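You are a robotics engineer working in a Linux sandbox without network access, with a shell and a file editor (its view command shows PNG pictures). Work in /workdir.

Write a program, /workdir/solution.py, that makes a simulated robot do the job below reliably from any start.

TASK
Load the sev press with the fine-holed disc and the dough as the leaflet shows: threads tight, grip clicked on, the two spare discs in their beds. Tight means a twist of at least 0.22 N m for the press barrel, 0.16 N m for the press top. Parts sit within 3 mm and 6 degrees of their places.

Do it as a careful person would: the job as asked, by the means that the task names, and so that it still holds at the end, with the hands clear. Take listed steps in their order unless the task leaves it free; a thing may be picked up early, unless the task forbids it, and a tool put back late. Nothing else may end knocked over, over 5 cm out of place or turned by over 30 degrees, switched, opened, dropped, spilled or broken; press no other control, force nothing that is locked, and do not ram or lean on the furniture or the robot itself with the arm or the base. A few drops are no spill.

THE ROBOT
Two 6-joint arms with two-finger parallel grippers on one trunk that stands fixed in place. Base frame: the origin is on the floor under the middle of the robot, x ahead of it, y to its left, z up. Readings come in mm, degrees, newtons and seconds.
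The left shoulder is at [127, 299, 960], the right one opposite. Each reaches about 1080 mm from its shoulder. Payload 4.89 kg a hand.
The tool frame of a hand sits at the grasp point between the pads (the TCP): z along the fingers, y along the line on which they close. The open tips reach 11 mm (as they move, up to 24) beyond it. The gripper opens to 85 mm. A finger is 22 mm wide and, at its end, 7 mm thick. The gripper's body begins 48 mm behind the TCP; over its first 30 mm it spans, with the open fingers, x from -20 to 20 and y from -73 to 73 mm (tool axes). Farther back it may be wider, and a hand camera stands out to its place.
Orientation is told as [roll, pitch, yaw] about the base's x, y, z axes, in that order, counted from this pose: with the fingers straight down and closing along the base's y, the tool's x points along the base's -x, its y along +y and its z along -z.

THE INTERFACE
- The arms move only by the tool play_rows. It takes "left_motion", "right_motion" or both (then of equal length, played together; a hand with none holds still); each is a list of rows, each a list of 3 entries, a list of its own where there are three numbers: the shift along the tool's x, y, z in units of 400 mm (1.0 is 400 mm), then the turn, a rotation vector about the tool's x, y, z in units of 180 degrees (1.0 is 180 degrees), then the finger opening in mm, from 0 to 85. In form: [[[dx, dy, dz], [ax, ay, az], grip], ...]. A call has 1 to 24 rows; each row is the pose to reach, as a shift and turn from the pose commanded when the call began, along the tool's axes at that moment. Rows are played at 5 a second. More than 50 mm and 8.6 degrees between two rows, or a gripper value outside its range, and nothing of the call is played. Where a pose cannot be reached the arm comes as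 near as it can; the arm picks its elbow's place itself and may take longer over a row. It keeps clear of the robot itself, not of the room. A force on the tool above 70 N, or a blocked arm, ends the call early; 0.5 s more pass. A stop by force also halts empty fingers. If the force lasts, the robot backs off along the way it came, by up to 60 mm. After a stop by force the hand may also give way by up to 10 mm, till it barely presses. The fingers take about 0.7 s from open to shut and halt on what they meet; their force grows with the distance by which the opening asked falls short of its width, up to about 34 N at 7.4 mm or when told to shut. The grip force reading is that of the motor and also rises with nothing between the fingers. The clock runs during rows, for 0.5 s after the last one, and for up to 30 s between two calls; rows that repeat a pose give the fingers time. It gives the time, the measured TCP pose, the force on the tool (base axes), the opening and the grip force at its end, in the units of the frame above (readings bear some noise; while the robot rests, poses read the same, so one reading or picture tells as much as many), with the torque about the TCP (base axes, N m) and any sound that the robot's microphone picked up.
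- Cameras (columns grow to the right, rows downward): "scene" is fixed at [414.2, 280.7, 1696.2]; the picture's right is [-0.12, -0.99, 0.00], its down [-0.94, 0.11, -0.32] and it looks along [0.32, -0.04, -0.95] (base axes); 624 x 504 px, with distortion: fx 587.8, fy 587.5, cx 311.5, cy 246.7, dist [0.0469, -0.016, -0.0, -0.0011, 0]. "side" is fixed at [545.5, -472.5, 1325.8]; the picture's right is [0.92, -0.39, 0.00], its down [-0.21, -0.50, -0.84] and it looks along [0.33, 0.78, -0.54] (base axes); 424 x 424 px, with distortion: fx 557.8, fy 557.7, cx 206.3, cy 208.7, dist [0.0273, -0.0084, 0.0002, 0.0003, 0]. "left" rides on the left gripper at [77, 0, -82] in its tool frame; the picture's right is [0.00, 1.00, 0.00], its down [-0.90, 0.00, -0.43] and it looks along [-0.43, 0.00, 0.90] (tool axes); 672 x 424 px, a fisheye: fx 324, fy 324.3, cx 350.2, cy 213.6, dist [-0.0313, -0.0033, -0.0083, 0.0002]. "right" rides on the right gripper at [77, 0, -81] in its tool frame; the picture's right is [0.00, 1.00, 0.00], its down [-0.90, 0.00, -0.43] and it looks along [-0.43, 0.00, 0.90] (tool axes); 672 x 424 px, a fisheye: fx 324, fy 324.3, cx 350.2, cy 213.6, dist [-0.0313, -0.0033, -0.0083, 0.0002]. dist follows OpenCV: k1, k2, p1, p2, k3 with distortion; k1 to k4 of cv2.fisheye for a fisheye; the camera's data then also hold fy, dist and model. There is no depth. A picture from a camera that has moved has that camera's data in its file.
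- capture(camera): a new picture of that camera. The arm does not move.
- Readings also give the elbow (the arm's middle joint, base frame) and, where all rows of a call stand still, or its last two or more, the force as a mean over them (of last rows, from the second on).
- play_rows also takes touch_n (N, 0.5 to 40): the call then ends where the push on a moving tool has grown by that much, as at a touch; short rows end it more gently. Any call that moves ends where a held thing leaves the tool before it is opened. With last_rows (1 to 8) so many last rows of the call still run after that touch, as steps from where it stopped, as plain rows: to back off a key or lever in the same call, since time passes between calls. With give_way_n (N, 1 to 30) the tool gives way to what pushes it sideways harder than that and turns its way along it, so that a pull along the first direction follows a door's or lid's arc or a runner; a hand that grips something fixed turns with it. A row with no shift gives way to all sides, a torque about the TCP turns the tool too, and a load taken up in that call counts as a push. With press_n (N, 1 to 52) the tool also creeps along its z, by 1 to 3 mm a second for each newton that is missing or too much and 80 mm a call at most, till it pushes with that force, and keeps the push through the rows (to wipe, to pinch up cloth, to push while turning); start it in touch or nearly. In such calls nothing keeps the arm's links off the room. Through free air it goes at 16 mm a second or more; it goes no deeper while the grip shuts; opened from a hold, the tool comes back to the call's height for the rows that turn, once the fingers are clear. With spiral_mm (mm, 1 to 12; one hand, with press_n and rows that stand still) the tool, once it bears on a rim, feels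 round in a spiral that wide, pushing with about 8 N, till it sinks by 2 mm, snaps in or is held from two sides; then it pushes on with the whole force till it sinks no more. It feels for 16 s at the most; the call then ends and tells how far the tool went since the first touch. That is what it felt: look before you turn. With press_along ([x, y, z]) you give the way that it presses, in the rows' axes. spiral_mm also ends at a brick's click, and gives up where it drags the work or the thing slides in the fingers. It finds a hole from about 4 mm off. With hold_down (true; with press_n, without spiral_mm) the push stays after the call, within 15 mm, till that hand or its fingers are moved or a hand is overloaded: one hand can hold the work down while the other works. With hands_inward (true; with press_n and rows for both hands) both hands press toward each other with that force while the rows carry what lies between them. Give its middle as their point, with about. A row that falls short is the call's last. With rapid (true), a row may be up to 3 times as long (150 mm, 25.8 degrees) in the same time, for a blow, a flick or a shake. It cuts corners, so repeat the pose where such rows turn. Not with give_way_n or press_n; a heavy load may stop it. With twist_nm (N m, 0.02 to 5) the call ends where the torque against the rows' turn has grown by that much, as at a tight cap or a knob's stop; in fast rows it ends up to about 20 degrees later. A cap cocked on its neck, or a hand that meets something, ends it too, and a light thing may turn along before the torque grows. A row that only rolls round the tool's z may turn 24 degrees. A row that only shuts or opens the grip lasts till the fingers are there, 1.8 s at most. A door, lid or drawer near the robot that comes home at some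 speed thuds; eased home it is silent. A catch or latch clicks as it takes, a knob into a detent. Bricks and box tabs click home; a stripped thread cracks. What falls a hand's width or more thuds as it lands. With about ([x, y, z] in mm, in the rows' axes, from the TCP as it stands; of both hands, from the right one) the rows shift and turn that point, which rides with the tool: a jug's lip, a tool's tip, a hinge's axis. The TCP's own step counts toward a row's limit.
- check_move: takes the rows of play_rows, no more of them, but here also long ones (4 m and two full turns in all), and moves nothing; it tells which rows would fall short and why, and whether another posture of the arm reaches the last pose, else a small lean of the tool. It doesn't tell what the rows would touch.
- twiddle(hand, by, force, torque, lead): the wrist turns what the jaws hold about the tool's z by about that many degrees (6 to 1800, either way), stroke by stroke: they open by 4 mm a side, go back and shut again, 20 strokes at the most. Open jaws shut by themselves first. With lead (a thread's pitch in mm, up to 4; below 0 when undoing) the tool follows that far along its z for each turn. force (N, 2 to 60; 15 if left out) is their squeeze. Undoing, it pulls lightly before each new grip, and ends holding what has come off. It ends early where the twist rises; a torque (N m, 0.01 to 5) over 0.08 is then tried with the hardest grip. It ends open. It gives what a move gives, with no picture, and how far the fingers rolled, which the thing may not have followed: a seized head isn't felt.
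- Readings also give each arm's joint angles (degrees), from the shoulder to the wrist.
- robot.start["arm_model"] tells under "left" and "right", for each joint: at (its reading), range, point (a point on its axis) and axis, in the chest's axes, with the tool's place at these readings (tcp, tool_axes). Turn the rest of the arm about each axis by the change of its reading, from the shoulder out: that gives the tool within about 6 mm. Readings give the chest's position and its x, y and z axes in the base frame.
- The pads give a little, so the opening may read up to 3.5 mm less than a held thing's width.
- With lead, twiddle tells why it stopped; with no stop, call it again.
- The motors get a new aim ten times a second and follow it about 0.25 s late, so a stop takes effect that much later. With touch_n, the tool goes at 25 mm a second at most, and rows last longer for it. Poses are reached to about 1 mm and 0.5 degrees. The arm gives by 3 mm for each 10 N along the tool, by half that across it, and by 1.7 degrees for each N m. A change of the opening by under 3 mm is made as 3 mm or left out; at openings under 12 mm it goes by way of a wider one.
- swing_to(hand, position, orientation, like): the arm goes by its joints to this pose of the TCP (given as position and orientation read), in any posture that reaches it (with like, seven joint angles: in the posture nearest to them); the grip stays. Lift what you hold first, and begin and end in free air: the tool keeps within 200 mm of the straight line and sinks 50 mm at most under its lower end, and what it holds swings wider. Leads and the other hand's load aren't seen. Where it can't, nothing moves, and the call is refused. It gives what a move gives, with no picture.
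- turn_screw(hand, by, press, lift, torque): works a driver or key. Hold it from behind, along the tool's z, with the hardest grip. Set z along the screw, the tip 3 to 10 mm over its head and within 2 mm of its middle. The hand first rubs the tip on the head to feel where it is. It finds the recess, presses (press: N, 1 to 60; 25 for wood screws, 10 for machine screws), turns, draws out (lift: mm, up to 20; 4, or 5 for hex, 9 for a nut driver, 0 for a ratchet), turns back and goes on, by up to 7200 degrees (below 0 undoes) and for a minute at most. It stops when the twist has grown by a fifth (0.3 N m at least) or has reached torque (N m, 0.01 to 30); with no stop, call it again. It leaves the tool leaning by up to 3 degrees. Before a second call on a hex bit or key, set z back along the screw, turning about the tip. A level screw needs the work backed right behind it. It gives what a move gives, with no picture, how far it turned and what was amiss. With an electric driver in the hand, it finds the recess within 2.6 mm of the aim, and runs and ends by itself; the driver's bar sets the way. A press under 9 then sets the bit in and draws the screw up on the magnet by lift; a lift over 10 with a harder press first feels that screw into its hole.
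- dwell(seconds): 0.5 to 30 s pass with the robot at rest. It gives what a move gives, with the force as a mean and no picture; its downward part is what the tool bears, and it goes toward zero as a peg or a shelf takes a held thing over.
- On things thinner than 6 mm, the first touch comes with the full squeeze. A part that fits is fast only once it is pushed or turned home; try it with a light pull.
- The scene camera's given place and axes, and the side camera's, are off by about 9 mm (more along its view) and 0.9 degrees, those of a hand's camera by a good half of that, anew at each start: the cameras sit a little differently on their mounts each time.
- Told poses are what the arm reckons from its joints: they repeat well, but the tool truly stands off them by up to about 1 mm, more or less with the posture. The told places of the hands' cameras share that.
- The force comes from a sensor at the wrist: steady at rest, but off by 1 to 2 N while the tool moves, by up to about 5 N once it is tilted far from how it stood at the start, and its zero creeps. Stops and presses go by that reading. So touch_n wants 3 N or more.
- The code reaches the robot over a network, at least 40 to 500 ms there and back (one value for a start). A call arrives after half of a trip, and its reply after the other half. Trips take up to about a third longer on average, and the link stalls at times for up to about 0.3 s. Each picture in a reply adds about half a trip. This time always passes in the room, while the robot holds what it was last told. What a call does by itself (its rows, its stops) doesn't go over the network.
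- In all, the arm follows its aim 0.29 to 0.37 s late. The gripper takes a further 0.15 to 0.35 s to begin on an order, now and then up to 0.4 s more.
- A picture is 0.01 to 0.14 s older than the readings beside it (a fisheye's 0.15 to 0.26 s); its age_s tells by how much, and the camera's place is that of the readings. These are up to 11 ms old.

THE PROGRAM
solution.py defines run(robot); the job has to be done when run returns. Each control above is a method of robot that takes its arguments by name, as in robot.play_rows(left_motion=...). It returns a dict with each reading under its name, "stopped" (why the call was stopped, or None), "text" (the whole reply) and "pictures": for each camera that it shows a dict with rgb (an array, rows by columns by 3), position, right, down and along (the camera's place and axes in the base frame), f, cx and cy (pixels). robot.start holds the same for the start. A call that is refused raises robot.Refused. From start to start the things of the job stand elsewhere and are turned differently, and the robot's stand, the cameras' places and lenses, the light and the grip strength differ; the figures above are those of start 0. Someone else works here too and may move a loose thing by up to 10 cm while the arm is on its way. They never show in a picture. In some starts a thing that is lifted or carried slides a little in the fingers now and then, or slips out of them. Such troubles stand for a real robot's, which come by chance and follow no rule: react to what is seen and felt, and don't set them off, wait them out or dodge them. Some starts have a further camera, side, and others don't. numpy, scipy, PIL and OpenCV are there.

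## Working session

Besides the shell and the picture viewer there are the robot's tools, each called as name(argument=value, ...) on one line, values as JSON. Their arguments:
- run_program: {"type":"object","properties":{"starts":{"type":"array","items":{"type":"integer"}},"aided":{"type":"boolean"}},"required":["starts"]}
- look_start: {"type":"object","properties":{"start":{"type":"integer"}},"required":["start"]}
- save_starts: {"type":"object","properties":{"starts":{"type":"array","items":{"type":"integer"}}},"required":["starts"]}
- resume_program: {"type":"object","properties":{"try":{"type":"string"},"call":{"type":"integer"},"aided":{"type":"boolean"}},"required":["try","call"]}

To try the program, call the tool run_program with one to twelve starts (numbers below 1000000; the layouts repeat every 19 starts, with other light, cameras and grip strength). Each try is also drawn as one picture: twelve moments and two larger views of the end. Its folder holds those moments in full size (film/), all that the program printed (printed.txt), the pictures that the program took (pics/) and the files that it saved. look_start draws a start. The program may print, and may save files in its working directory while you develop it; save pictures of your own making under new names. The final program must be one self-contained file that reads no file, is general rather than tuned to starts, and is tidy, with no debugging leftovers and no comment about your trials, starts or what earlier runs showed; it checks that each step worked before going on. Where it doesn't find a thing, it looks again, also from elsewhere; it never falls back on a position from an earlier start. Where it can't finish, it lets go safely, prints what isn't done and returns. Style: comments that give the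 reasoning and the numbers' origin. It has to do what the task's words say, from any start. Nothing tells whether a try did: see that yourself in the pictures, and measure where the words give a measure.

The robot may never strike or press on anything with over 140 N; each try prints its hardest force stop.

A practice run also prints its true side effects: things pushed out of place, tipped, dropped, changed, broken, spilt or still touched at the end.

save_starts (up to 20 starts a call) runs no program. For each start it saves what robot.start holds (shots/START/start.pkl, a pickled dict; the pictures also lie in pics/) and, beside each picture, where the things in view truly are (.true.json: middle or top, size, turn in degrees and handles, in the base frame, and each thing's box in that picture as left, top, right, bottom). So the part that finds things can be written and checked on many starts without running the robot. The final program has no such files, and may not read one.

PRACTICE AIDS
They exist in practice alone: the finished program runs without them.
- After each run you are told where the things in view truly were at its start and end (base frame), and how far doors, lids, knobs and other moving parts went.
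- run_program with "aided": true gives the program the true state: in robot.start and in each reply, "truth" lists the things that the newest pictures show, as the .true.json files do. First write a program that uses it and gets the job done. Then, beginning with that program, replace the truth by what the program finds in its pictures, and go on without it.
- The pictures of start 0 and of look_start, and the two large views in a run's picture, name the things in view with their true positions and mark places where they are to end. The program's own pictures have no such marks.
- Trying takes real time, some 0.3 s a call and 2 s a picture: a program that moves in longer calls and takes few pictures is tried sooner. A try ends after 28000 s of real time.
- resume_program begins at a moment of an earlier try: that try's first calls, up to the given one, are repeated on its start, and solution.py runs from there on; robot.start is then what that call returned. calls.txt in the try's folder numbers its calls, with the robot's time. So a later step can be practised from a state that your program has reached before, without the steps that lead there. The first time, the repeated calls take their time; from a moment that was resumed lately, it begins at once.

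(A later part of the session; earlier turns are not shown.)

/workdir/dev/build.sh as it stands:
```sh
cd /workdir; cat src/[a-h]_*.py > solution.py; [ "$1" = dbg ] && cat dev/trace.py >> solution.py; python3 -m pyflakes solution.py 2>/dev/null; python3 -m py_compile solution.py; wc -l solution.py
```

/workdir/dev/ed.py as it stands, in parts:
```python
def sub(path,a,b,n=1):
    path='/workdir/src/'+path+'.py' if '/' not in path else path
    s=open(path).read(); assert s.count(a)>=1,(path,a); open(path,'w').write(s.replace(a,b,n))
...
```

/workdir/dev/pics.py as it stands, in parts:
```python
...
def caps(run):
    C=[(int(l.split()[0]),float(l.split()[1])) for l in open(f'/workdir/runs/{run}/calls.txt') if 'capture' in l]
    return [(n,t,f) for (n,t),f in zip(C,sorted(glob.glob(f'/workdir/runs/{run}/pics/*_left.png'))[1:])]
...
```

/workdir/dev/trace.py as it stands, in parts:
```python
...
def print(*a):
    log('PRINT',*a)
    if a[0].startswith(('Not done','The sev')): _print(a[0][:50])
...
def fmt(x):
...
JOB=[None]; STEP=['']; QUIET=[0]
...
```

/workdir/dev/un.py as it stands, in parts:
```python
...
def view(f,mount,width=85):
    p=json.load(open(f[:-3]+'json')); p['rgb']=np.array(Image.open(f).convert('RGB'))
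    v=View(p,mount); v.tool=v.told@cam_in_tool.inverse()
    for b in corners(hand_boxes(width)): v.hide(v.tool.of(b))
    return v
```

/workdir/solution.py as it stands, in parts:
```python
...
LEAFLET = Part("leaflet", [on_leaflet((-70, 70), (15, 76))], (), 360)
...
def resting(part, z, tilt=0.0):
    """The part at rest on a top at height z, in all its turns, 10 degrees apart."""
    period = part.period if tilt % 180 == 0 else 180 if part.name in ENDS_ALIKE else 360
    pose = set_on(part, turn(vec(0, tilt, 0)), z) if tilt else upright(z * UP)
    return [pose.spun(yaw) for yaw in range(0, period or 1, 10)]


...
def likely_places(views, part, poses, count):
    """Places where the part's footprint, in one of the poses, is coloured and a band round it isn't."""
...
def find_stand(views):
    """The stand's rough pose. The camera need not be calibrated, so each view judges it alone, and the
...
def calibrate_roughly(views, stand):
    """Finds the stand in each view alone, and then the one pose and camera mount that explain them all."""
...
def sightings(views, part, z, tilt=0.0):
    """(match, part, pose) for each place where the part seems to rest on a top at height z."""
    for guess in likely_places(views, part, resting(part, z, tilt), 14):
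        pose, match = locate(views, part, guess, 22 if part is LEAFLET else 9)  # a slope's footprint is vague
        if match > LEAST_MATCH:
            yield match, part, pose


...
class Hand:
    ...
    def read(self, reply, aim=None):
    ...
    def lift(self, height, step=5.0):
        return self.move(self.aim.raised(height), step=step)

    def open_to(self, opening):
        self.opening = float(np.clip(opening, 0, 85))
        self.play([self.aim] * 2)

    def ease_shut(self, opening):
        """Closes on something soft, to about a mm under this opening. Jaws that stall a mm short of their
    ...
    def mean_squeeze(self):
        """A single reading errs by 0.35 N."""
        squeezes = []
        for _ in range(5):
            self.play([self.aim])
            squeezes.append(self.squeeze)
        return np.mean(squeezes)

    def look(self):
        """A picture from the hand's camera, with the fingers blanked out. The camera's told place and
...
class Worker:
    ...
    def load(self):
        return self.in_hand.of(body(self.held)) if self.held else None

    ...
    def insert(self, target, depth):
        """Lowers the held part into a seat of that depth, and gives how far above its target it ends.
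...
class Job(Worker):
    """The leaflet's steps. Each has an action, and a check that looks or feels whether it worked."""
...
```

```bash
cd /workdir && cat src/h_*.py
```

```text
# ---------------------------------------------------------------- the job

# Heights above the ring's underside. Each thread first bears 6 mm (three turns) short of its seat.
THREAD_TRAVEL = 6.0
TOP_SKIRT, GRIP_SOCKET = 11.0, 12.5  # how far each goes over what it is put on
BARREL_SEAT = LIP_HEIGHT + DISC_HEIGHT
BARREL_RIM = BARREL_SEAT + BARREL_HEIGHT
PLUNGER_SEAT = BARREL_SEAT + DOUGH_HEIGHT
PLUNGER_LEFT_AT = PLUNGER_SEAT + 12  # clear of the dough, even if the rod has slid in the jaws
ROD_TIP = PLUNGER_SEAT + PLUNGER_HEIGHT
TOP_SEAT, GRIP_SEAT = BARREL_RIM - TOP_SKIRT, ROD_TIP - GRIP_SOCKET
ROD_HOLD = TOP_SEAT + TOP_HEIGHT + 16  # where a 22 mm finger fits between top and grip
# Twice what counts as tight (0.22 and 0.16 N m), since the reading includes friction elsewhere.
BARREL_TORQUE, TOP_TORQUE = 0.5, 0.38

# `felt`: only the action can tell that it worked, by a torque or a click; the check then adds to that.
Step = namedtuple("Step", "name action check felt", defaults=(False,))


class Job(Worker):
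    """The leaflet's steps. Each has an action, and a check that looks or feels whether it worked."""

    def __init__(self, robot):
        super().__init__(robot)
        self.right = Hand(robot, "right")
        self.barrel_end = None  # the one that points up, if that is known
        self.stand_home = None

    def in_stand(self, x, depth):
        return self.scene.poses["stand"] @ upright((x, 0, STAND_HEIGHT - depth))

    def in_press(self, height):
        return self.scene.poses["ring"].raised(height)

    def disc_seat(self, kind):
        """The disc's pose in its seat, and the height of the rim round it."""
        if kind in BED_X:
            return self.in_stand(BED_X[kind], BED_DEPTH), self.in_stand(0, 0).p[2]
        return self.in_press(LIP_HEIGHT), self.in_press(RING_HEIGHT).p[2]

    # ---- checks

    def seat_views(self, part, seat):
        self.scene.points["seat"] = seat.of(surface(part))
        views = self.inspect(seat.p + body(part)[:, 2].max() * UP)
        del self.scene.points["seat"]
        return views

    def accept(self, part, pose):
        if part in self.loose:
            self.loose.remove(part)
            self.fitted.append(part)
        self.scene.note(part, pose)

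    def check_seat(self, part, seat, buried=0.0, slack=2.2):
        """Sees that the part is at its seat's height, and takes the press's axis from it."""
        views, shape = self.seat_views(part, seat), above(part, buried)
        pose, match = fit(views, shape, next(search(views, shape, [seat], 3 + slack, ways=np.eye(3))), SHIFT)
        if match < 0.5 or abs(pose.p[2] - seat.p[2]) > slack:
            self.check_stand(views)
            raise Trouble(f"the {part.name} is not in its place")
        self.accept(part, pose.at_height(seat.p[2]))
        self.scene.note(RING, pose.at_height(self.scene.poses["ring"].p[2]))

    def check_disc(self, kind):
        """Feels that the disc lies flat in its seat. The bare seat is 2.4 mm lower; a disc that rides on
        the rim is as much higher at its middle, and is nudged in."""
        disc, (seat, rim) = DISCS[kind], self.disc_seat(kind)
        self.check_stand([self.look_from(Pose(seat.p + 75 * UP, tool_axes(0)), 10)])
        excess = self.feel_top(seat.p + DISC_HEIGHT * UP)
        if excess > 1.6:
            # Jaws just over the rim meet only the edge that rides on it, so they may shut 3 mm too far.
            self.centre(seat.at_height(rim + 0.3).p, 46)
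            excess = self.feel_top(seat.p + DISC_HEIGHT * UP)
        self.hand.lift(25, step=8)
        if not -1.3 <= excess <= 1.6:
            raise Trouble(f"the {disc.name} is not in its place")
        self.accept(disc, seat)
        if disc.period:
            self.align_disc(disc, seat)

    def dough_is_down(self):
        """Looks down the bore for the dough's upper end. The hand is beside it, which needs no more reach."""
        seat, axes = self.in_press(BARREL_SEAT), tool_axes(90)
        self.scene.points["seat"] = self.in_press(BARREL_RIM - 30).of(surface(DOUGH))  # it might have stuck
        view = self.look_from(Pose(self.in_press(BARREL_RIM + 45).p - CAMERA_PLACE[0] * axes[:, 0], axes), 10)
        del self.scene.points["seat"]
        _, match = locate([view], Part("dough's end", [circle(19.5, DOUGH_HEIGHT - 1)]), seat, 3)
        return match > 0.45  # the empty bore matches about 0.3

    def check_dough(self):
        if not (self.dough_is_down() or (self.unwedge_dough() and self.dough_is_down())):
            raise Trouble("the dough is not in its place")
        self.accept(DOUGH, self.in_press(BARREL_SEAT))

    def feel_plunger(self):
        """Sets the fingertips on the rod's tip, and gives how far the plunger is short of the dough."""
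        return self.feel_top(self.in_press(PLUNGER_LEFT_AT + PLUNGER_HEIGHT).p) + PLUNGER_LEFT_AT - PLUNGER_SEAT

    def check_plunger(self):
        """Feels that the piston is 10 mm or more down the bore. If it sits askew there, the next push rights it."""
        short = self.feel_plunger()
        self.hand.lift(25, step=8)
        if not -3.5 < short < BARREL_RIM - PLUNGER_SEAT - 10:
            raise Trouble("the plunger is not in its place")
        self.accept(PLUNGER, self.in_press(PLUNGER_SEAT + short))

    # ---- actions

    def lay_disc(self, kind):
        """The jaws don't fit in a seat with the disc, so they stop over the rim and let it down from
        there. They open no wider than the seat, and so guide it."""
        hand, (seat, rim) = self.hand, self.disc_seat(kind)
        target = self.fetch(DISCS[kind], seat.at_height(rim + 2), 22)
        tool = self.tool_at(target)
        tool = tool.raised(rim - tips_height(tool, hand.width))
        hand.move(tool.raised(5), step=5)
        hand.settle(tool.raised(1), self.in_hand.p, within=0.45)
        self.release(3.2)
        hand.lift(10)

    def centre(self, point, width):
        """Nudges something towards the point: the jaws shut to this width along two ways, with their
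        tips at the point's height."""
        hand = self.hand
        for yaw in (-45, 45):
            tool = Pose(point + tip_reach(width) * UP, tool_axes(yaw))
            self.travel(tool.raised(25))
            hand.open_to(width + 29)
            if not hand.move(tool, step=3, touch_n=3):
                hand.open_to(width)
                hand.open_to(width + 10)

    def align_disc(self, disc, seat):
        """Turns a disc, with the fingertips on its face, till it lies like the pattern drawn in its bed."""
        hand = self.hand
        for _ in range(3):
            view = self.look_from(Pose(seat.p + 50 * UP, tool_axes(0)), 10)
            read, pose, _ = read_disc(view, locate([view], disc, seat, 2)[0])
            error = wrap(pose.yaw - seat.yaw, disc.period)
            if read is not disc or abs(error) < 3.5:
                return
            tool = Pose(seat.p + (DISC_HEIGHT + tip_reach(25)) * UP, tool_axes(0))
            hand.open_to(25)  # as far out on the face as the tips fit
            hand.settle(tool.raised(4))
            hand.lower_to(tool.p[2] - 3)
            hand.play([hand.aim] * 4, press_n=5)
            hand.move(hand.aim.spun(-error), sweep=2, press_n=5)
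            hand.lift(25)

    def seat_ring(self):
        self.insert(self.fetch(RING, self.in_stand(POCKET_X, POCKET_DEPTH), 28), POCKET_DEPTH)
        self.release(10)

    def try_top_on_barrel(self):
        """Tries the top on the standing barrel, without turning it, and puts it back. On the barrel's
        upper end its thread bears; on the other end it sinks on."""
        barrel = self.confirm(BARREL, self.inspect(self.scene.poses["barrel"].p + BARREL_HEIGHT * UP))
        bearing = barrel.raised(BARREL_HEIGHT - TOP_SKIRT + THREAD_TRAVEL)
        short = self.insert(self.fetch(TOP, bearing, 22, DEEP_TOP_HOLD, [BARREL]), TOP_SKIRT - THREAD_TRAVEL)
        self.hand.lift(28, step=3)
        self.put_down(self.taken_from)
        # A slide in the jaws could pass for the thread's height. It shows in where the hand has ended.
        if abs(self.hand.pose.of(self.as_taken.p)[2] - self.taken_from.p[2]) > 2:
            raise Trouble("the top has slid in the jaws")
        self.barrel_end = "upper" if short > -3 else "lower"

    def set_barrel(self):
        """The barrel's ends look alike and both fit the ring, but only one takes the top."""
        self.find(TOP)
        if is_lying(BARREL, self.find(BARREL)):
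            self.barrel_end = None
            self.stand_up(BARREL)
        if not self.barrel_end:
            self.try_top_on_barrel()
        if self.barrel_end == "lower":
            self.barrel_end = None
            self.lay_down(BARREL)
            self.stand_up(BARREL, [True])
            self.barrel_end = "upper"
        bearing = BARREL_SEAT + THREAD_TRAVEL
        self.insert(self.fetch(BARREL, self.in_press(bearing), 25), RING_HEIGHT - bearing)
        self.release()

    def load_dough(self):
        # The rim would wedge the tips shut on the dough, so they stop 4 mm above it.
        depth = HOLDS["dough"].height - HOLDS["dough"].past - 7
        target = self.fetch(DOUGH, self.in_press(BARREL_RIM - depth), depth + 20)
        extra = self.in_press(BARREL_RIM + 7).p[2] - tips_height(self.tool_at(target), self.hand.width)
        self.insert(target.raised(extra), depth - extra)
        self.release()

    def unwedge_dough(self):
        """Tells whether the dough sticks at a slant in the barrel's mouth. If so, the jaws shut to the
        bore's width along that slant, which rights it without squeezing it."""
        hand, mouth = self.hand, self.in_press(BARREL_RIM)
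        pose, match = wedged_in(self.seat_views(DOUGH, mouth), DOUGH, mouth.p)
        offset = middle(DOUGH, pose) - mouth.p
        if match < LEAST_MATCH or is_lying(DOUGH, pose) or norm(offset[:2]) > 20:
            return False
        tool = Pose(mouth.p + (max(offset[2], 3) + 2 + tip_reach(44)) * UP, tool_axes(wrap(pose.heading + 90, 180)))
        round_it = tool.shifted(offset * (1, 1, 0))
        self.travel(within_reach(round_it.at_height(hand.pose.p[2])))
        if not hand.move(round_it, step=3, touch_n=3):
            hand.move(tool, step=2)
            hand.open_to(44)
            hand.open_to(60)
        hand.lift(45)
        return True

    def set_plunger(self):
        """Two mm down the bore it becomes a push fit, of about 10 N."""
        target = self.fetch(PLUNGER, self.in_press(BARREL_RIM - 2), 22)
        self.insert(target, 3)
        self.hand.push_to(self.tool_at(target).p[2] + 2 - BARREL_RIM + PLUNGER_LEFT_AT, 25)
        self.release(28)

    def push_plunger(self):
        short = self.feel_plunger()
        if short > 2:
            self.hand.push_to(self.hand.pose.p[2] - short, 25)
        else:  # it is down already, but may stand askew
            self.centre(self.in_press(ROD_TIP - 12).p, HOLDS["plunger"].width)

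    def set_top(self):
        to_tip = ROD_TIP - TOP_SEAT - THREAD_TRAVEL
        target = self.fetch(TOP, self.in_press(TOP_SEAT + THREAD_TRAVEL), to_tip + 16)
        self.insert(target.raised(to_tip - TOP_SKIRT - 10), 10)
        self.hand.lower_to(self.tool_at(target).p[2] + 9, step=4)
        self.insert(target, TOP_SKIRT - THREAD_TRAVEL)
        self.release()

    def set_grip(self):
        self.hand.snapped = False
        self.insert(self.fetch(GRIP, self.in_press(GRIP_SEAT), GRIP_SOCKET + 16), GRIP_SOCKET)
        self.release()

    def bring_stand_into_reach(self):
        """If the rod is beyond the right arm's reach, slides the stand nearer by the shortest free way."""
        stand, rod = self.scene.poses["stand"], self.in_press(ROD_HOLD).p
        if right_hand_on(rod):
            return
        self.stand_home = self.stand_home or stand
        others = self.scene.obstacles(self.fitted)
        others = others[~over_stand(stand, others, 5)]
        for distance, way in itertools.product(range(8, 120, 4), [*stand.R.T[:2], *-stand.R.T[:2]]):
            if right_hand_on(rod + (distance - 6) * way) and not over_stand(stand, others - distance * way).any():
                self.push_stand(distance * way)
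                return self.check_seat(GRIP, self.in_press(GRIP_SEAT))
        raise Trouble("the right hand cannot reach the rod")

    def return_stand(self):
        way_back = self.stand_home.p - self.scene.poses["stand"].p if self.stand_home else np.zeros(3)
        if norm(way_back) > 8:
            self.push_stand(way_back)
            self.check_seat(GRIP, self.in_press(GRIP_SEAT - 1))

    def click_grip(self):
        """The click takes more force than the plunger's fit and the dough bear, so the right hand holds
        the rod against it."""
        left, right = self.hand, self.right
        if left.snapped:
            return
        self.bring_stand_into_reach()
        tool = right_hand_on(self.in_press(ROD_HOLD).p)
        if not tool:
            raise Trouble("the right hand cannot reach the rod")
        before, rest = tool.shifted(-70 * tool.R[:, 2]), right.aim
        self.feel_top(self.in_press(GRIP_SEAT + GRIP_HEIGHT).p)
        lowest = left.pose.p[2] - 7  # the plunger springs back by 5 mm, no more
        right.opening = 40
        try:
            if right.move(before, step=30, sweep=6) or right.move(tool, step=4, touch_n=8):
                raise Trouble("the right hand met something")
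            right.open_to(0)
            if abs(right.width - HOLDS["plunger"].width) > 3:
                raise Trouble("the right hand missed the rod")
            while not left.snapped and left.pose.p[2] > lowest and left.force[2] < 50:
                self.squeeze_between_hands(2.3)
            self.squeeze_between_hands(-left.force[2])
        finally:
            right.open_to(40)
            left.lift(30)
            right.move(before, step=8)
            right.move(rest, step=30, sweep=6)
        if not left.snapped:
            raise Trouble("the grip does not click")

    def squeeze_between_hands(self, force):
        """Adds this force, the left hand down and the right up. An arm gives 0.65 mm a newton along its
        tool and 0.24 across it, so the rod stays where it is."""
        left, right, shares = self.hand, self.right, force * vec(0.4, 0.8, 1, 1)
        reply = left.robot.play_rows(left_motion=left.rows([left.aim.raised(-0.65 * share) for share in shares]),
                                     right_motion=right.rows([right.aim.raised(0.24 * share) for share in shares]))
        left.read(reply)
        right.read(reply)

    # ---- the order

    def steps(self):
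        def disc(kind):
            return lambda: self.lay_disc(kind), lambda: self.check_disc(kind)

        def at(part, height, **options):
            return lambda: self.check_seat(part, self.in_press(height), **options)

        return [
            Step("finding the stand", self.calibrate, lambda: None, True),
            Step("star disc into its bed", *disc("star")),
            Step("slotted disc into its bed", *disc("slotted")),
            Step("ring into the stand", self.seat_ring,
                 lambda: self.check_seat(RING, self.in_stand(POCKET_X, POCKET_DEPTH), POCKET_DEPTH)),
            Step("fine-holed disc into the ring", *disc("fine-holed")),
            Step("barrel into the ring", self.set_barrel, at(BARREL, BARREL_SEAT + THREAD_TRAVEL, buried=7)),
            Step("barrel screwed tight", lambda: self.screw_on(BARREL, BARREL_TORQUE),
                 at(BARREL, BARREL_SEAT, buried=13), True),
            Step("dough into the barrel", self.load_dough, self.check_dough),
            Step("plunger into the barrel", self.set_plunger, self.check_plunger),
            Step("plunger down onto the dough", self.push_plunger, at(PLUNGER, PLUNGER_SEAT, buried=6, slack=3.5)),
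            Step("top over the rod", self.set_top, at(TOP, TOP_SEAT + THREAD_TRAVEL)),
            Step("top screwed tight", lambda: self.screw_on(TOP, TOP_TORQUE), at(TOP, TOP_SEAT), True),
            Step("grip onto the rod", self.set_grip, at(GRIP, GRIP_SEAT)),
            Step("grip clicked on", self.click_grip, at(GRIP, GRIP_SEAT - 1), True),
            Step("stand back in its place", self.return_stand, lambda: None, True)]

    def goes_well(self, name, deed):
        try:
            deed()
        except (Trouble, self.hand.robot.Refused) as trouble:
            print(f"{name}: {trouble}")
            self.let_go()
            if isinstance(trouble, StandMoved):
                self.goes_well(name, self.refind_stand)
            if isinstance(trouble, NoRoom):
                self.goes_well(name, functools.partial(self.make_room, trouble.part))
            return False
        return True

    def attempt(self, step):
        """Up to eight tries. The check follows trouble too: a part may have slipped into its very seat."""
        for _ in range(8):
            if (self.goes_well(step.name, step.action) or not step.felt) and self.goes_well(step.name, step.check):
                return True
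        return False


def run(robot):
    job = Job(robot)
    job.right.move(Pose(vec(480, -330, 1080), tool_axes(0)), step=40)  # beside its shoulder, out of the way
    steps = job.steps()
    while steps and job.attempt(steps[0]):
        steps.pop(0)
    with contextlib.suppress(Trouble):
        job.travel(Pose(vec(600, 400, job.scene.table + 300), tool_axes(0)))
    print("Not done: " + "; ".join(step.name for step in steps) if steps else "The sev press is loaded.")
```

```bash
cd /workdir && cat dev/un.py dev/lib.py dev/ed.py dev/trace.py dev/x144.py; ls runs | tail -30; cat runs/099_start167/printed.txt | head -30; sed -n 400,440p runs/099_start167/calls.txt
```

```text
exec(open('/workdir/dev/lib.py').read())
from PIL import Image
sys.path.insert(0,'/workdir/dev'); from pics import caps
_d=load('082_start91')[0]; cam_in_tool=toolof(_d).inverse()@mkview(_d).told
def view(f,mount,width=85):
    p=json.load(open(f[:-3]+'json')); p['rgb']=np.array(Image.open(f).convert('RGB'))
    v=View(p,mount); v.tool=v.told@cam_in_tool.inverse()
    for b in corners(hand_boxes(width)): v.hide(v.tool.of(b))
    return v
import glob,pickle,sys,json
for f in sorted(glob.glob('/workdir/src/[a-y]_*.py')): exec(compile(open(f).read(),f,'exec'))
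np.set_printoptions(precision=2,suppress=True,linewidth=170)
def overlay(view,items,centre=None,half=80,size=400):
    c=view.project(items[0][1].of(np.vstack(items[0][0].solids or [r[0] for r in items[0][0].recesses]).mean(0)) if centre is None else centre); s=size/(2*half)
    M=np.array([[s,0,size/2-s*c[0]],[0,s,size/2-s*c[1]]])
    im=cv2.warpAffine((view.rgb*(.6+.4*view.usable[...,None]))[...,::-1].astype(np.uint8),M,(size,size),flags=cv2.INTER_CUBIC)
    for (part,pose),col in zip(items,itertools.cycle([(255,0,0),(0,0,255),(0,160,0)])):
        for u in view.project(view.outline(part,pose,4)[0]): cv2.circle(im,tuple(np.round((M@[*u,1])*16).astype(int)),16,col,-1,cv2.LINE_AA,4)
    return im[::-1,::-1].copy()
def sheet(name,ims,c=4):
    ims=list(ims)
    while len(ims)%c: ims.append(np.zeros_like(ims[0]))
    cv2.imwrite(name,np.vstack([np.hstack(ims[i:i+c]) for i in range(0,len(ims),c)]))
def toolof(d):
    r=d['read']; return Pose(vec(*r['left_position']),Rotation.from_euler('xyz',r['left_orientation'],degrees=True).as_matrix()@FINGERS_DOWN)
def mount0(D): return np.r_[np.zeros(6),np.mean([toolof(d).of(CAMERA_PLACE)-d['pic']['position'] for d in D if d['cam']=='left'],0)]
def mkview(d,mount=None):
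    if 'png' in d['pic']: d['pic']['rgb']=cv2.imdecode(d['pic'].pop('png'),1)
    if mount is None: mount=d['mount'].copy()
    if d['cam']!='left': return View(d['pic'],np.zeros(9))
    tool=toolof(d); v=View(d['pic'],mount)
    for b in hand_boxes(d['read']['left_grip_width']): v.hide(tool.of(list(itertools.product(*b.T))))
    return v
def tpose(t):
    if t['tilt']>45:
        R=turn(t['yaw']*UP)@turn(vec(0,90,0)); return Pose(vec(*t['centre'])-52.5*R[:,2],R)
    return upright([*t['centre'][:2],t['foot_top_z'][0]],t['yaw'])
def load(run): return pickle.load(open(glob.glob(f'/workdir/runs/{run}*/D.pkl')[0],'rb'))
def shapefit(sets,make,x,fr=SLIDE_SPIN):
    def cost(x):
        part=make(*x); r=[]
        for vs,g in sets:
            p,m=fit(vs,part,g,fr,(2,2))
            for v in vs:
                X,n=v.outline(part,p); u=v.project(X); mi,h=v.nearest_edges(u,n,2.5); k=(sample(v.usable,u[None])[0]>.99); r+=list(np.where(h>5,mi,2)[k])
        return np.mean(np.log1p((np.array(r)/.5)**2))
    x=np.array(x,float); best=cost(x); b0=best
    for st in (.8,.4,.2,.1):
        for _ in range(3):
            for i in range(len(x)):
                for s in (st,-st):
                    y=x.copy(); y[i]+=s; c=cost(y)
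                    if c<best: best,x=c,y; break
    print(x,round(b0,3),round(best,3)); return x
def loadk(k): return pickle.load(open(glob.glob(f'/workdir/runs/01[78]_start{k}/D.pkl')[0],'rb'))
def alltruth(D):
    T={}
    for d in D: T.update(d['truth'])
    return T

PARTS={p.name:p for p in [STAND,*DISCS.values(),RING,BARREL,DOUGH,PLUNGER,TOP,GRIP]}
TN={'ring':'six-sided ring','barrel':'press barrel','dough':'potato dough roll','top':'press top','grip':'wooden palm grip','stand':'sev press stand'}

class FakeRobot:
    Refused=KeyError
    def __init__(s,d): s.start={**d['read'],**{k.replace('left','right'):v for k,v in d['read'].items()}}
PARTS={p.name:p for p in [STAND,LEAFLET,RING,BARREL,DOUGH,PLUNGER,TOP,GRIP,*DISCS.values()]}
def mkjob(D,n):
    d=[d for d in D if d['n']>=n][0]; J=Job(FakeRobot(d)); d0=[x for x in D if 'star disc' in x['step']][0]
    J.scene.table=d['poses']['stand'][0][2]
    for k,p in d0['poses'].items():
        if k.endswith('disc'): J.scene.note_post(PARTS[k],p[0])
        if k!='leaflet': J.scene.firm_ground.append(middle(PARTS[k],Pose(*p)))
    for k,p in d['poses'].items():
        if k in PARTS: J.scene.note(PARTS[k],Pose(*p))
    J.scene.firm_ground+=list(J.scene.points['stand'][::10]); J.scene.points['other things']=np.zeros((0,3))
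    return J
def sub(path,a,b,n=1):
    path='/workdir/src/'+path+'.py' if '/' not in path else path
    s=open(path).read(); assert s.count(a)>=1,(path,a); open(path,'w').write(s.replace(a,b,n))
def between(path,a,b,new):
    path='/workdir/src/'+path+'.py' if '/' not in path else path
    s=open(path).read(); i=s.index(a); j=s.index(b,i) if b else len(s); open(path,'w').write(s[:i]+new+s[j:])


# ======== development tracer (not part of the final program)
import pickle,traceback,sys,time
np.set_printoptions(precision=1,suppress=True,linewidth=250)
LOG=open('log.txt','w'); _print=print
def log(*a): _print(*a,file=LOG,flush=True)
def print(*a):
    log('PRINT',*a)
    if a[0].startswith(('Not done','The sev')): _print(a[0][:50])
TN={'ring':'six-sided ring','barrel':'press barrel','dough':'potato dough roll','top':'press top','grip':'wooden palm grip','stand':'sev press stand'}
def fmt(x):
    if isinstance(x,Pose): return '<%s y%.1f t%.1f>'%(x.p,x.yaw,x.tilt)
    if isinstance(x,Part): return x.name
    if isinstance(x,Grasp): return 'G(%d,%d,%d,%d)'%x[1:]
    if isinstance(x,(float,np.floating)): return '%.2f'%x
    if isinstance(x,tuple): return '('+' '.join(map(fmt,x))+')'
    if isinstance(x,dict): return ' '.join('%s %.2f'%(k[:7],v) for k,v in x.items())
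    if isinstance(x,list): return '[%d]'%len(x)
    if isinstance(x,(View,Worker,Scene,Hand)) or callable(x): return ''
    return str(x)
class Spy:
    def __init__(s,robot):
        s._r=robot; s.start=robot.start; s.Refused=robot.Refused; s.D=[]; s.last=robot.start; s.n=0; s.T={}
    def __getattr__(s,k):
        def f(**kw):
            r=getattr(s._r,k)(**kw); s.n+=1
            fr=sys._getframe(1); names=[]
            while fr and len(names)<7: names.append(fr.f_code.co_name); fr=fr.f_back
            who='<'.join([n for n in names if n not in('play','move','w','<lambda>','attempt')][:2])
            if k=='capture':
                T={t['name']:t for t in r.get('truth') or []}
                pic=dict(r['pictures'][kw['camera']]); pic['png']=cv2.imencode('.png',np.asarray(pic.pop('rgb'),np.uint8))[1]
                J=JOB[0]
                s.D.append(dict(n=s.n,who=who,cam=kw['camera'],pic=pic,read={a:b for a,b in s.last.items() if a.startswith('left')},truth=T,mount=J.hand.mount.copy(),held=J.held and J.held.name,in_hand=J.in_hand and tuple(J.in_hand),poses={a:tuple(b) for a,b in J.scene.poses.items()},step=STEP[0]))
                log('[%d] capture #%d'%(s.n,len(s.D)-1),who)
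                for n,t in T.items():
                    o=s.T.get(n)
                    if 'shirt' not in n and o and (norm(vec(*o['centre'])-t['centre'])>1.8 or abs(o['tilt']-t['tilt'])>1): log('      TRUE',n,t['centre'],t['yaw'],t['tilt'],t['foot_top_z']); s.T[n]=t
                    s.T.setdefault(n,t)
            elif 'left_position' in r:
                s.last=r
                if 'right_motion' in kw: log('   R',vec(*r['right_position']),'F',vec(*r['right_ft_force']),'w',r['right_grip_width'],r['right_grip_force'],'elbow',r['right_joint angles'][3])
                log('[%d]'%s.n,who,vec(*r['left_position']),vec(*r['left_orientation']),'F',vec(*r['left_ft_force']),'T',r['left_wrist_torque'][2],'w',r['left_grip_width'],r['left_grip_force'],('HEARD '+str(r['heard'])) if r.get('heard') else '',('touch' if 'changed by as much' in r['stopped'] else 'STOP '+r['stopped']) if r.get('stopped') else '')
            return r
        return f
JOB=[None]; STEP=['']; QUIET=[0]
def traced(f,name,quiet=False):
    def w(*a,**k):
        if a and isinstance(a[0],Worker): JOB[0]=a[0]
        if name=='attempt': STEP[0]=a[1].name; log('=====',a[1].name,'t=%.0f'%a[0].hand.robot.last['time'])
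        t=time.process_time(); QUIET[0]+=quiet
        try: r=f(*a,**k)
        finally: QUIET[0]-=quiet
        if name=='slid_to':
            if r is not a[3]: log('   SLID',a[1].name,r.p-a[3].p,turn_between(a[3].R,r.R))
        elif name=='stray_spots': log('   strays',r)
        elif not QUIET[0] and name!='attempt': log('   >',name,' '.join(fmt(x) for x in a if not(isinstance(x,np.ndarray) and x.ndim>1)),'->',fmt(r),'%.1fs'%(time.process_time()-t))
        if name=='update':
            for n,p in a[0].poses.items(): log('        ',n,fmt(p))
        if name=='calibrate': log('   mount',a[0].hand.mount.round(2).tolist())
        return r
    return w
for _c,_ns in ((Job,'attempt calibrate plan try_top_on_barrel insert screw_on feel_top push_stand look_closely pinch plan_shove'),):
    for _n in _ns.split():
        if hasattr(_c,_n): setattr(_c,_n,traced(getattr(_c,_n),_n,_n=='look_closely'))
Scene.update=traced(Scene.update,'update',True)
for _n,_q in (('fit',0),('locate',1),('find_stand',1),('read_disc',0),('slid_to',1),('stray_spots',1),('calibrate_roughly',1)): globals()[_n]=traced(globals()[_n],_n,_q)
_run=run
def run(robot):
    robot=Spy(robot)
    try: _run(robot)
    except Exception: log(traceback.format_exc()); _print(traceback.format_exc()[-700:])
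    pickle.dump(robot.D,open('D.pkl','wb'))
def _run(robot):
    job=Job(robot); JOB[0]=job
    job.hand.mount[:]=[-3.31,1.546,4.51,-0.071,-0.322,-0.503,0,0,0]
    job.scene.table=740.086
    job.scene.note(STAND,upright((897.737,274.40,740.086),-126.8085))
    seat,rim=job.disc_seat('slotted')
    def tell():
        job.look_from(Pose(seat.p + 75 * UP, tool_axes(0)), 10)
        T=robot.D[-1]['truth']
        for k in ('slotted disc','sev press stand'):
            for n in T:
                if k.split()[0] in n: _print(n,T[n]['centre'],T[n]['yaw'],T[n]['tilt'],T[n]['foot_top_z'])
        _print('excess',job.feel_top(seat.p+DISC_HEIGHT*UP))
    tell()
    job.centre_disc(seat.at_height(rim).p)
    job.hand.lift(25)
    tell()
094_start136
095_start136
096_start136
097_start149
097_start150
097_start151
097_start152
097_start153
097_start154
097_start155
097_start156
097_start157
097_start158
097_start159
097_start160
098_start154
099_start161
099_start162
099_start163
099_start164
099_start165
099_start166
099_start167
099_start168
099_start169
099_start170
099_start171
099_start173
100_start165
100_start167
fine-holed disc into the ring: there is no room to take the fine-holed disc
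fine-holed disc into the ring: the fine-holed disc cannot be freed
fine-holed disc into the ring: the fine-holed disc is not in its place
barrel into the ring: the hand did not arrive (stopped in row 6 (left hand): the held thing left the tool; the commanded pose is now the measured one)
barrel into the ring: the barrel is not in its place
barrel into the ring: the hand did not arrive (stopped in row 15 (left hand): the held thing left the tool; the commanded pose is now the measured one)
barrel into the ring: the barrel is not in its place
dough into the barrel: the jaws did not get hold of the dough
dough into the barrel: the dough is not in its place
dough into the barrel: the jaws did not get hold of the dough
dough into the barrel: the dough is not in its place
dough into the barrel: the jaws did not get hold of the dough
dough into the barrel: the dough is not in its place
dough into the barrel: the jaws did not get hold of the dough
dough into the barrel: the dough is not in its place
dough into the barrel: the jaws did not get hold of the dough
dough into the barrel: the dough is not in its place
dough into the barrel: the jaws did not get hold of the dough
dough into the barrel: the dough is not in its place
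dough into the barrel: the jaws did not get hold of the dough
dough into the barrel: the dough is not in its place
dough into the barrel: the jaws did not get hold of the dough
dough into the barrel: the dough is not in its place
Not done: dough into the barrel; plunger into the barrel; plunger down onto the dough; top over the rod; top screwed tight; grip onto the rod; grip clicked on; stand back in its place
400 819.9 s play_rows
401 820.8 s play_rows
402 820.9 s capture
403 825.6 s play_rows
404 826.4 s play_rows
405 826.5 s capture
406 831.0 s play_rows
407 831.9 s play_rows
408 832.0 s capture
409 833.6 s play_rows
410 836.0 s play_rows
411 836.9 s play_rows
412 838.4 s play_rows
413 840.9 s play_rows
414 841.7 s play_rows
415 842.6 s play_rows
416 843.5 s play_rows
417 844.4 s play_rows
418 845.2 s play_rows
419 846.7 s play_rows
420 848.6 s play_rows
421 849.5 s play_rows
422 850.3 s play_rows
423 851.2 s play_rows
424 852.1 s play_rows
425 853.0 s play_rows
426 854.5 s play_rows
427 856.3 s play_rows
428 857.2 s play_rows
429 858.1 s play_rows
430 859.0 s play_rows
431 859.9 s play_rows
432 860.8 s play_rows
433 862.4 s play_rows
434 868.2 s play_rows
435 869.2 s play_rows
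436 870.1 s play_rows
437 870.2 s capture
438 873.0 s play_rows
439 873.8 s play_rows
440 873.9 s capture
```

```bash
cd /workdir
cat > dev/x167.py <<'E'
def _run(robot):
    job=Job(robot); JOB[0]=job
    hand=job.hand
    _print(fmt(hand.pose), hand.width)
    for opening in (37.4,37.4,36.4,36.4,35.4,35.4,34.4):
        hand.open_to(opening+10)
        hand.ease_shut(opening)
        w=hand.width
        s=hand.mean_squeeze()
        _print(opening,'w',w,hand.width,'squeeze %.2f'%s, hand.stopped)
    hand.open_to(60)
    hand.lift(60)
    hand.look()
E
sh dev/build.sh dbg; cat dev/x167.py >> solution.py
python3 - <<'E'
import sys; sys.path.insert(0,'/workdir/dev')
from ed import *
sub('d_find','''    """(match, part, pose) for each place where the part seems to rest on a top at height z."""
    for guess in likely_places(views, part, resting(part, z, tilt), 14):
''','''    """(match, part, pose) for each place where the part seems to rest on a top at height z."""
    poses = resting(part, z, tilt)
    if part is LEAFLET:  # it is put up to be read from the robot's side, so it leans back from there
        poses = [pose for pose in poses if pose.R[0, 1] > 0.7]
    for guess in likely_places(views, part, poses, 14):
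''')
E
cat > tmp/pleaf.py <<'E'
exec(open('/workdir/dev/un.py').read())
import os
from multiprocessing import Pool
def one(run):
    C=caps(run); mount=np.zeros(9); mount[6:]=OFF
    vs=[view(f,mount) for n,t,f in C[:7]]
    try:
        stand,m=calibrate_roughly(vs[:7],find_stand(vs[:4]))
    except Exception as e: return run,str(e)
    S=sorted(sightings(vs[:4],LEAFLET,stand.p[2]),key=lambda s:-s[0])
    return run,[(round(float(m),2),p.p[:2].round().tolist(),round(p.yaw)) for m,_,p in S]
D=load('100_start165'); OFF=D[6]['mount'][6:]
runs=sorted(os.path.basename(r) for r in glob.glob('/workdir/runs/09[79]_*'))
with Pool(3) as P:
    for r in P.imap(one,runs): print(*r,flush=True)
E
(python3 tmp/pleaf.py > tmp/pleaf.txt 2>&1 &) ; nproc
```

```text
1984 solution.py
2
```

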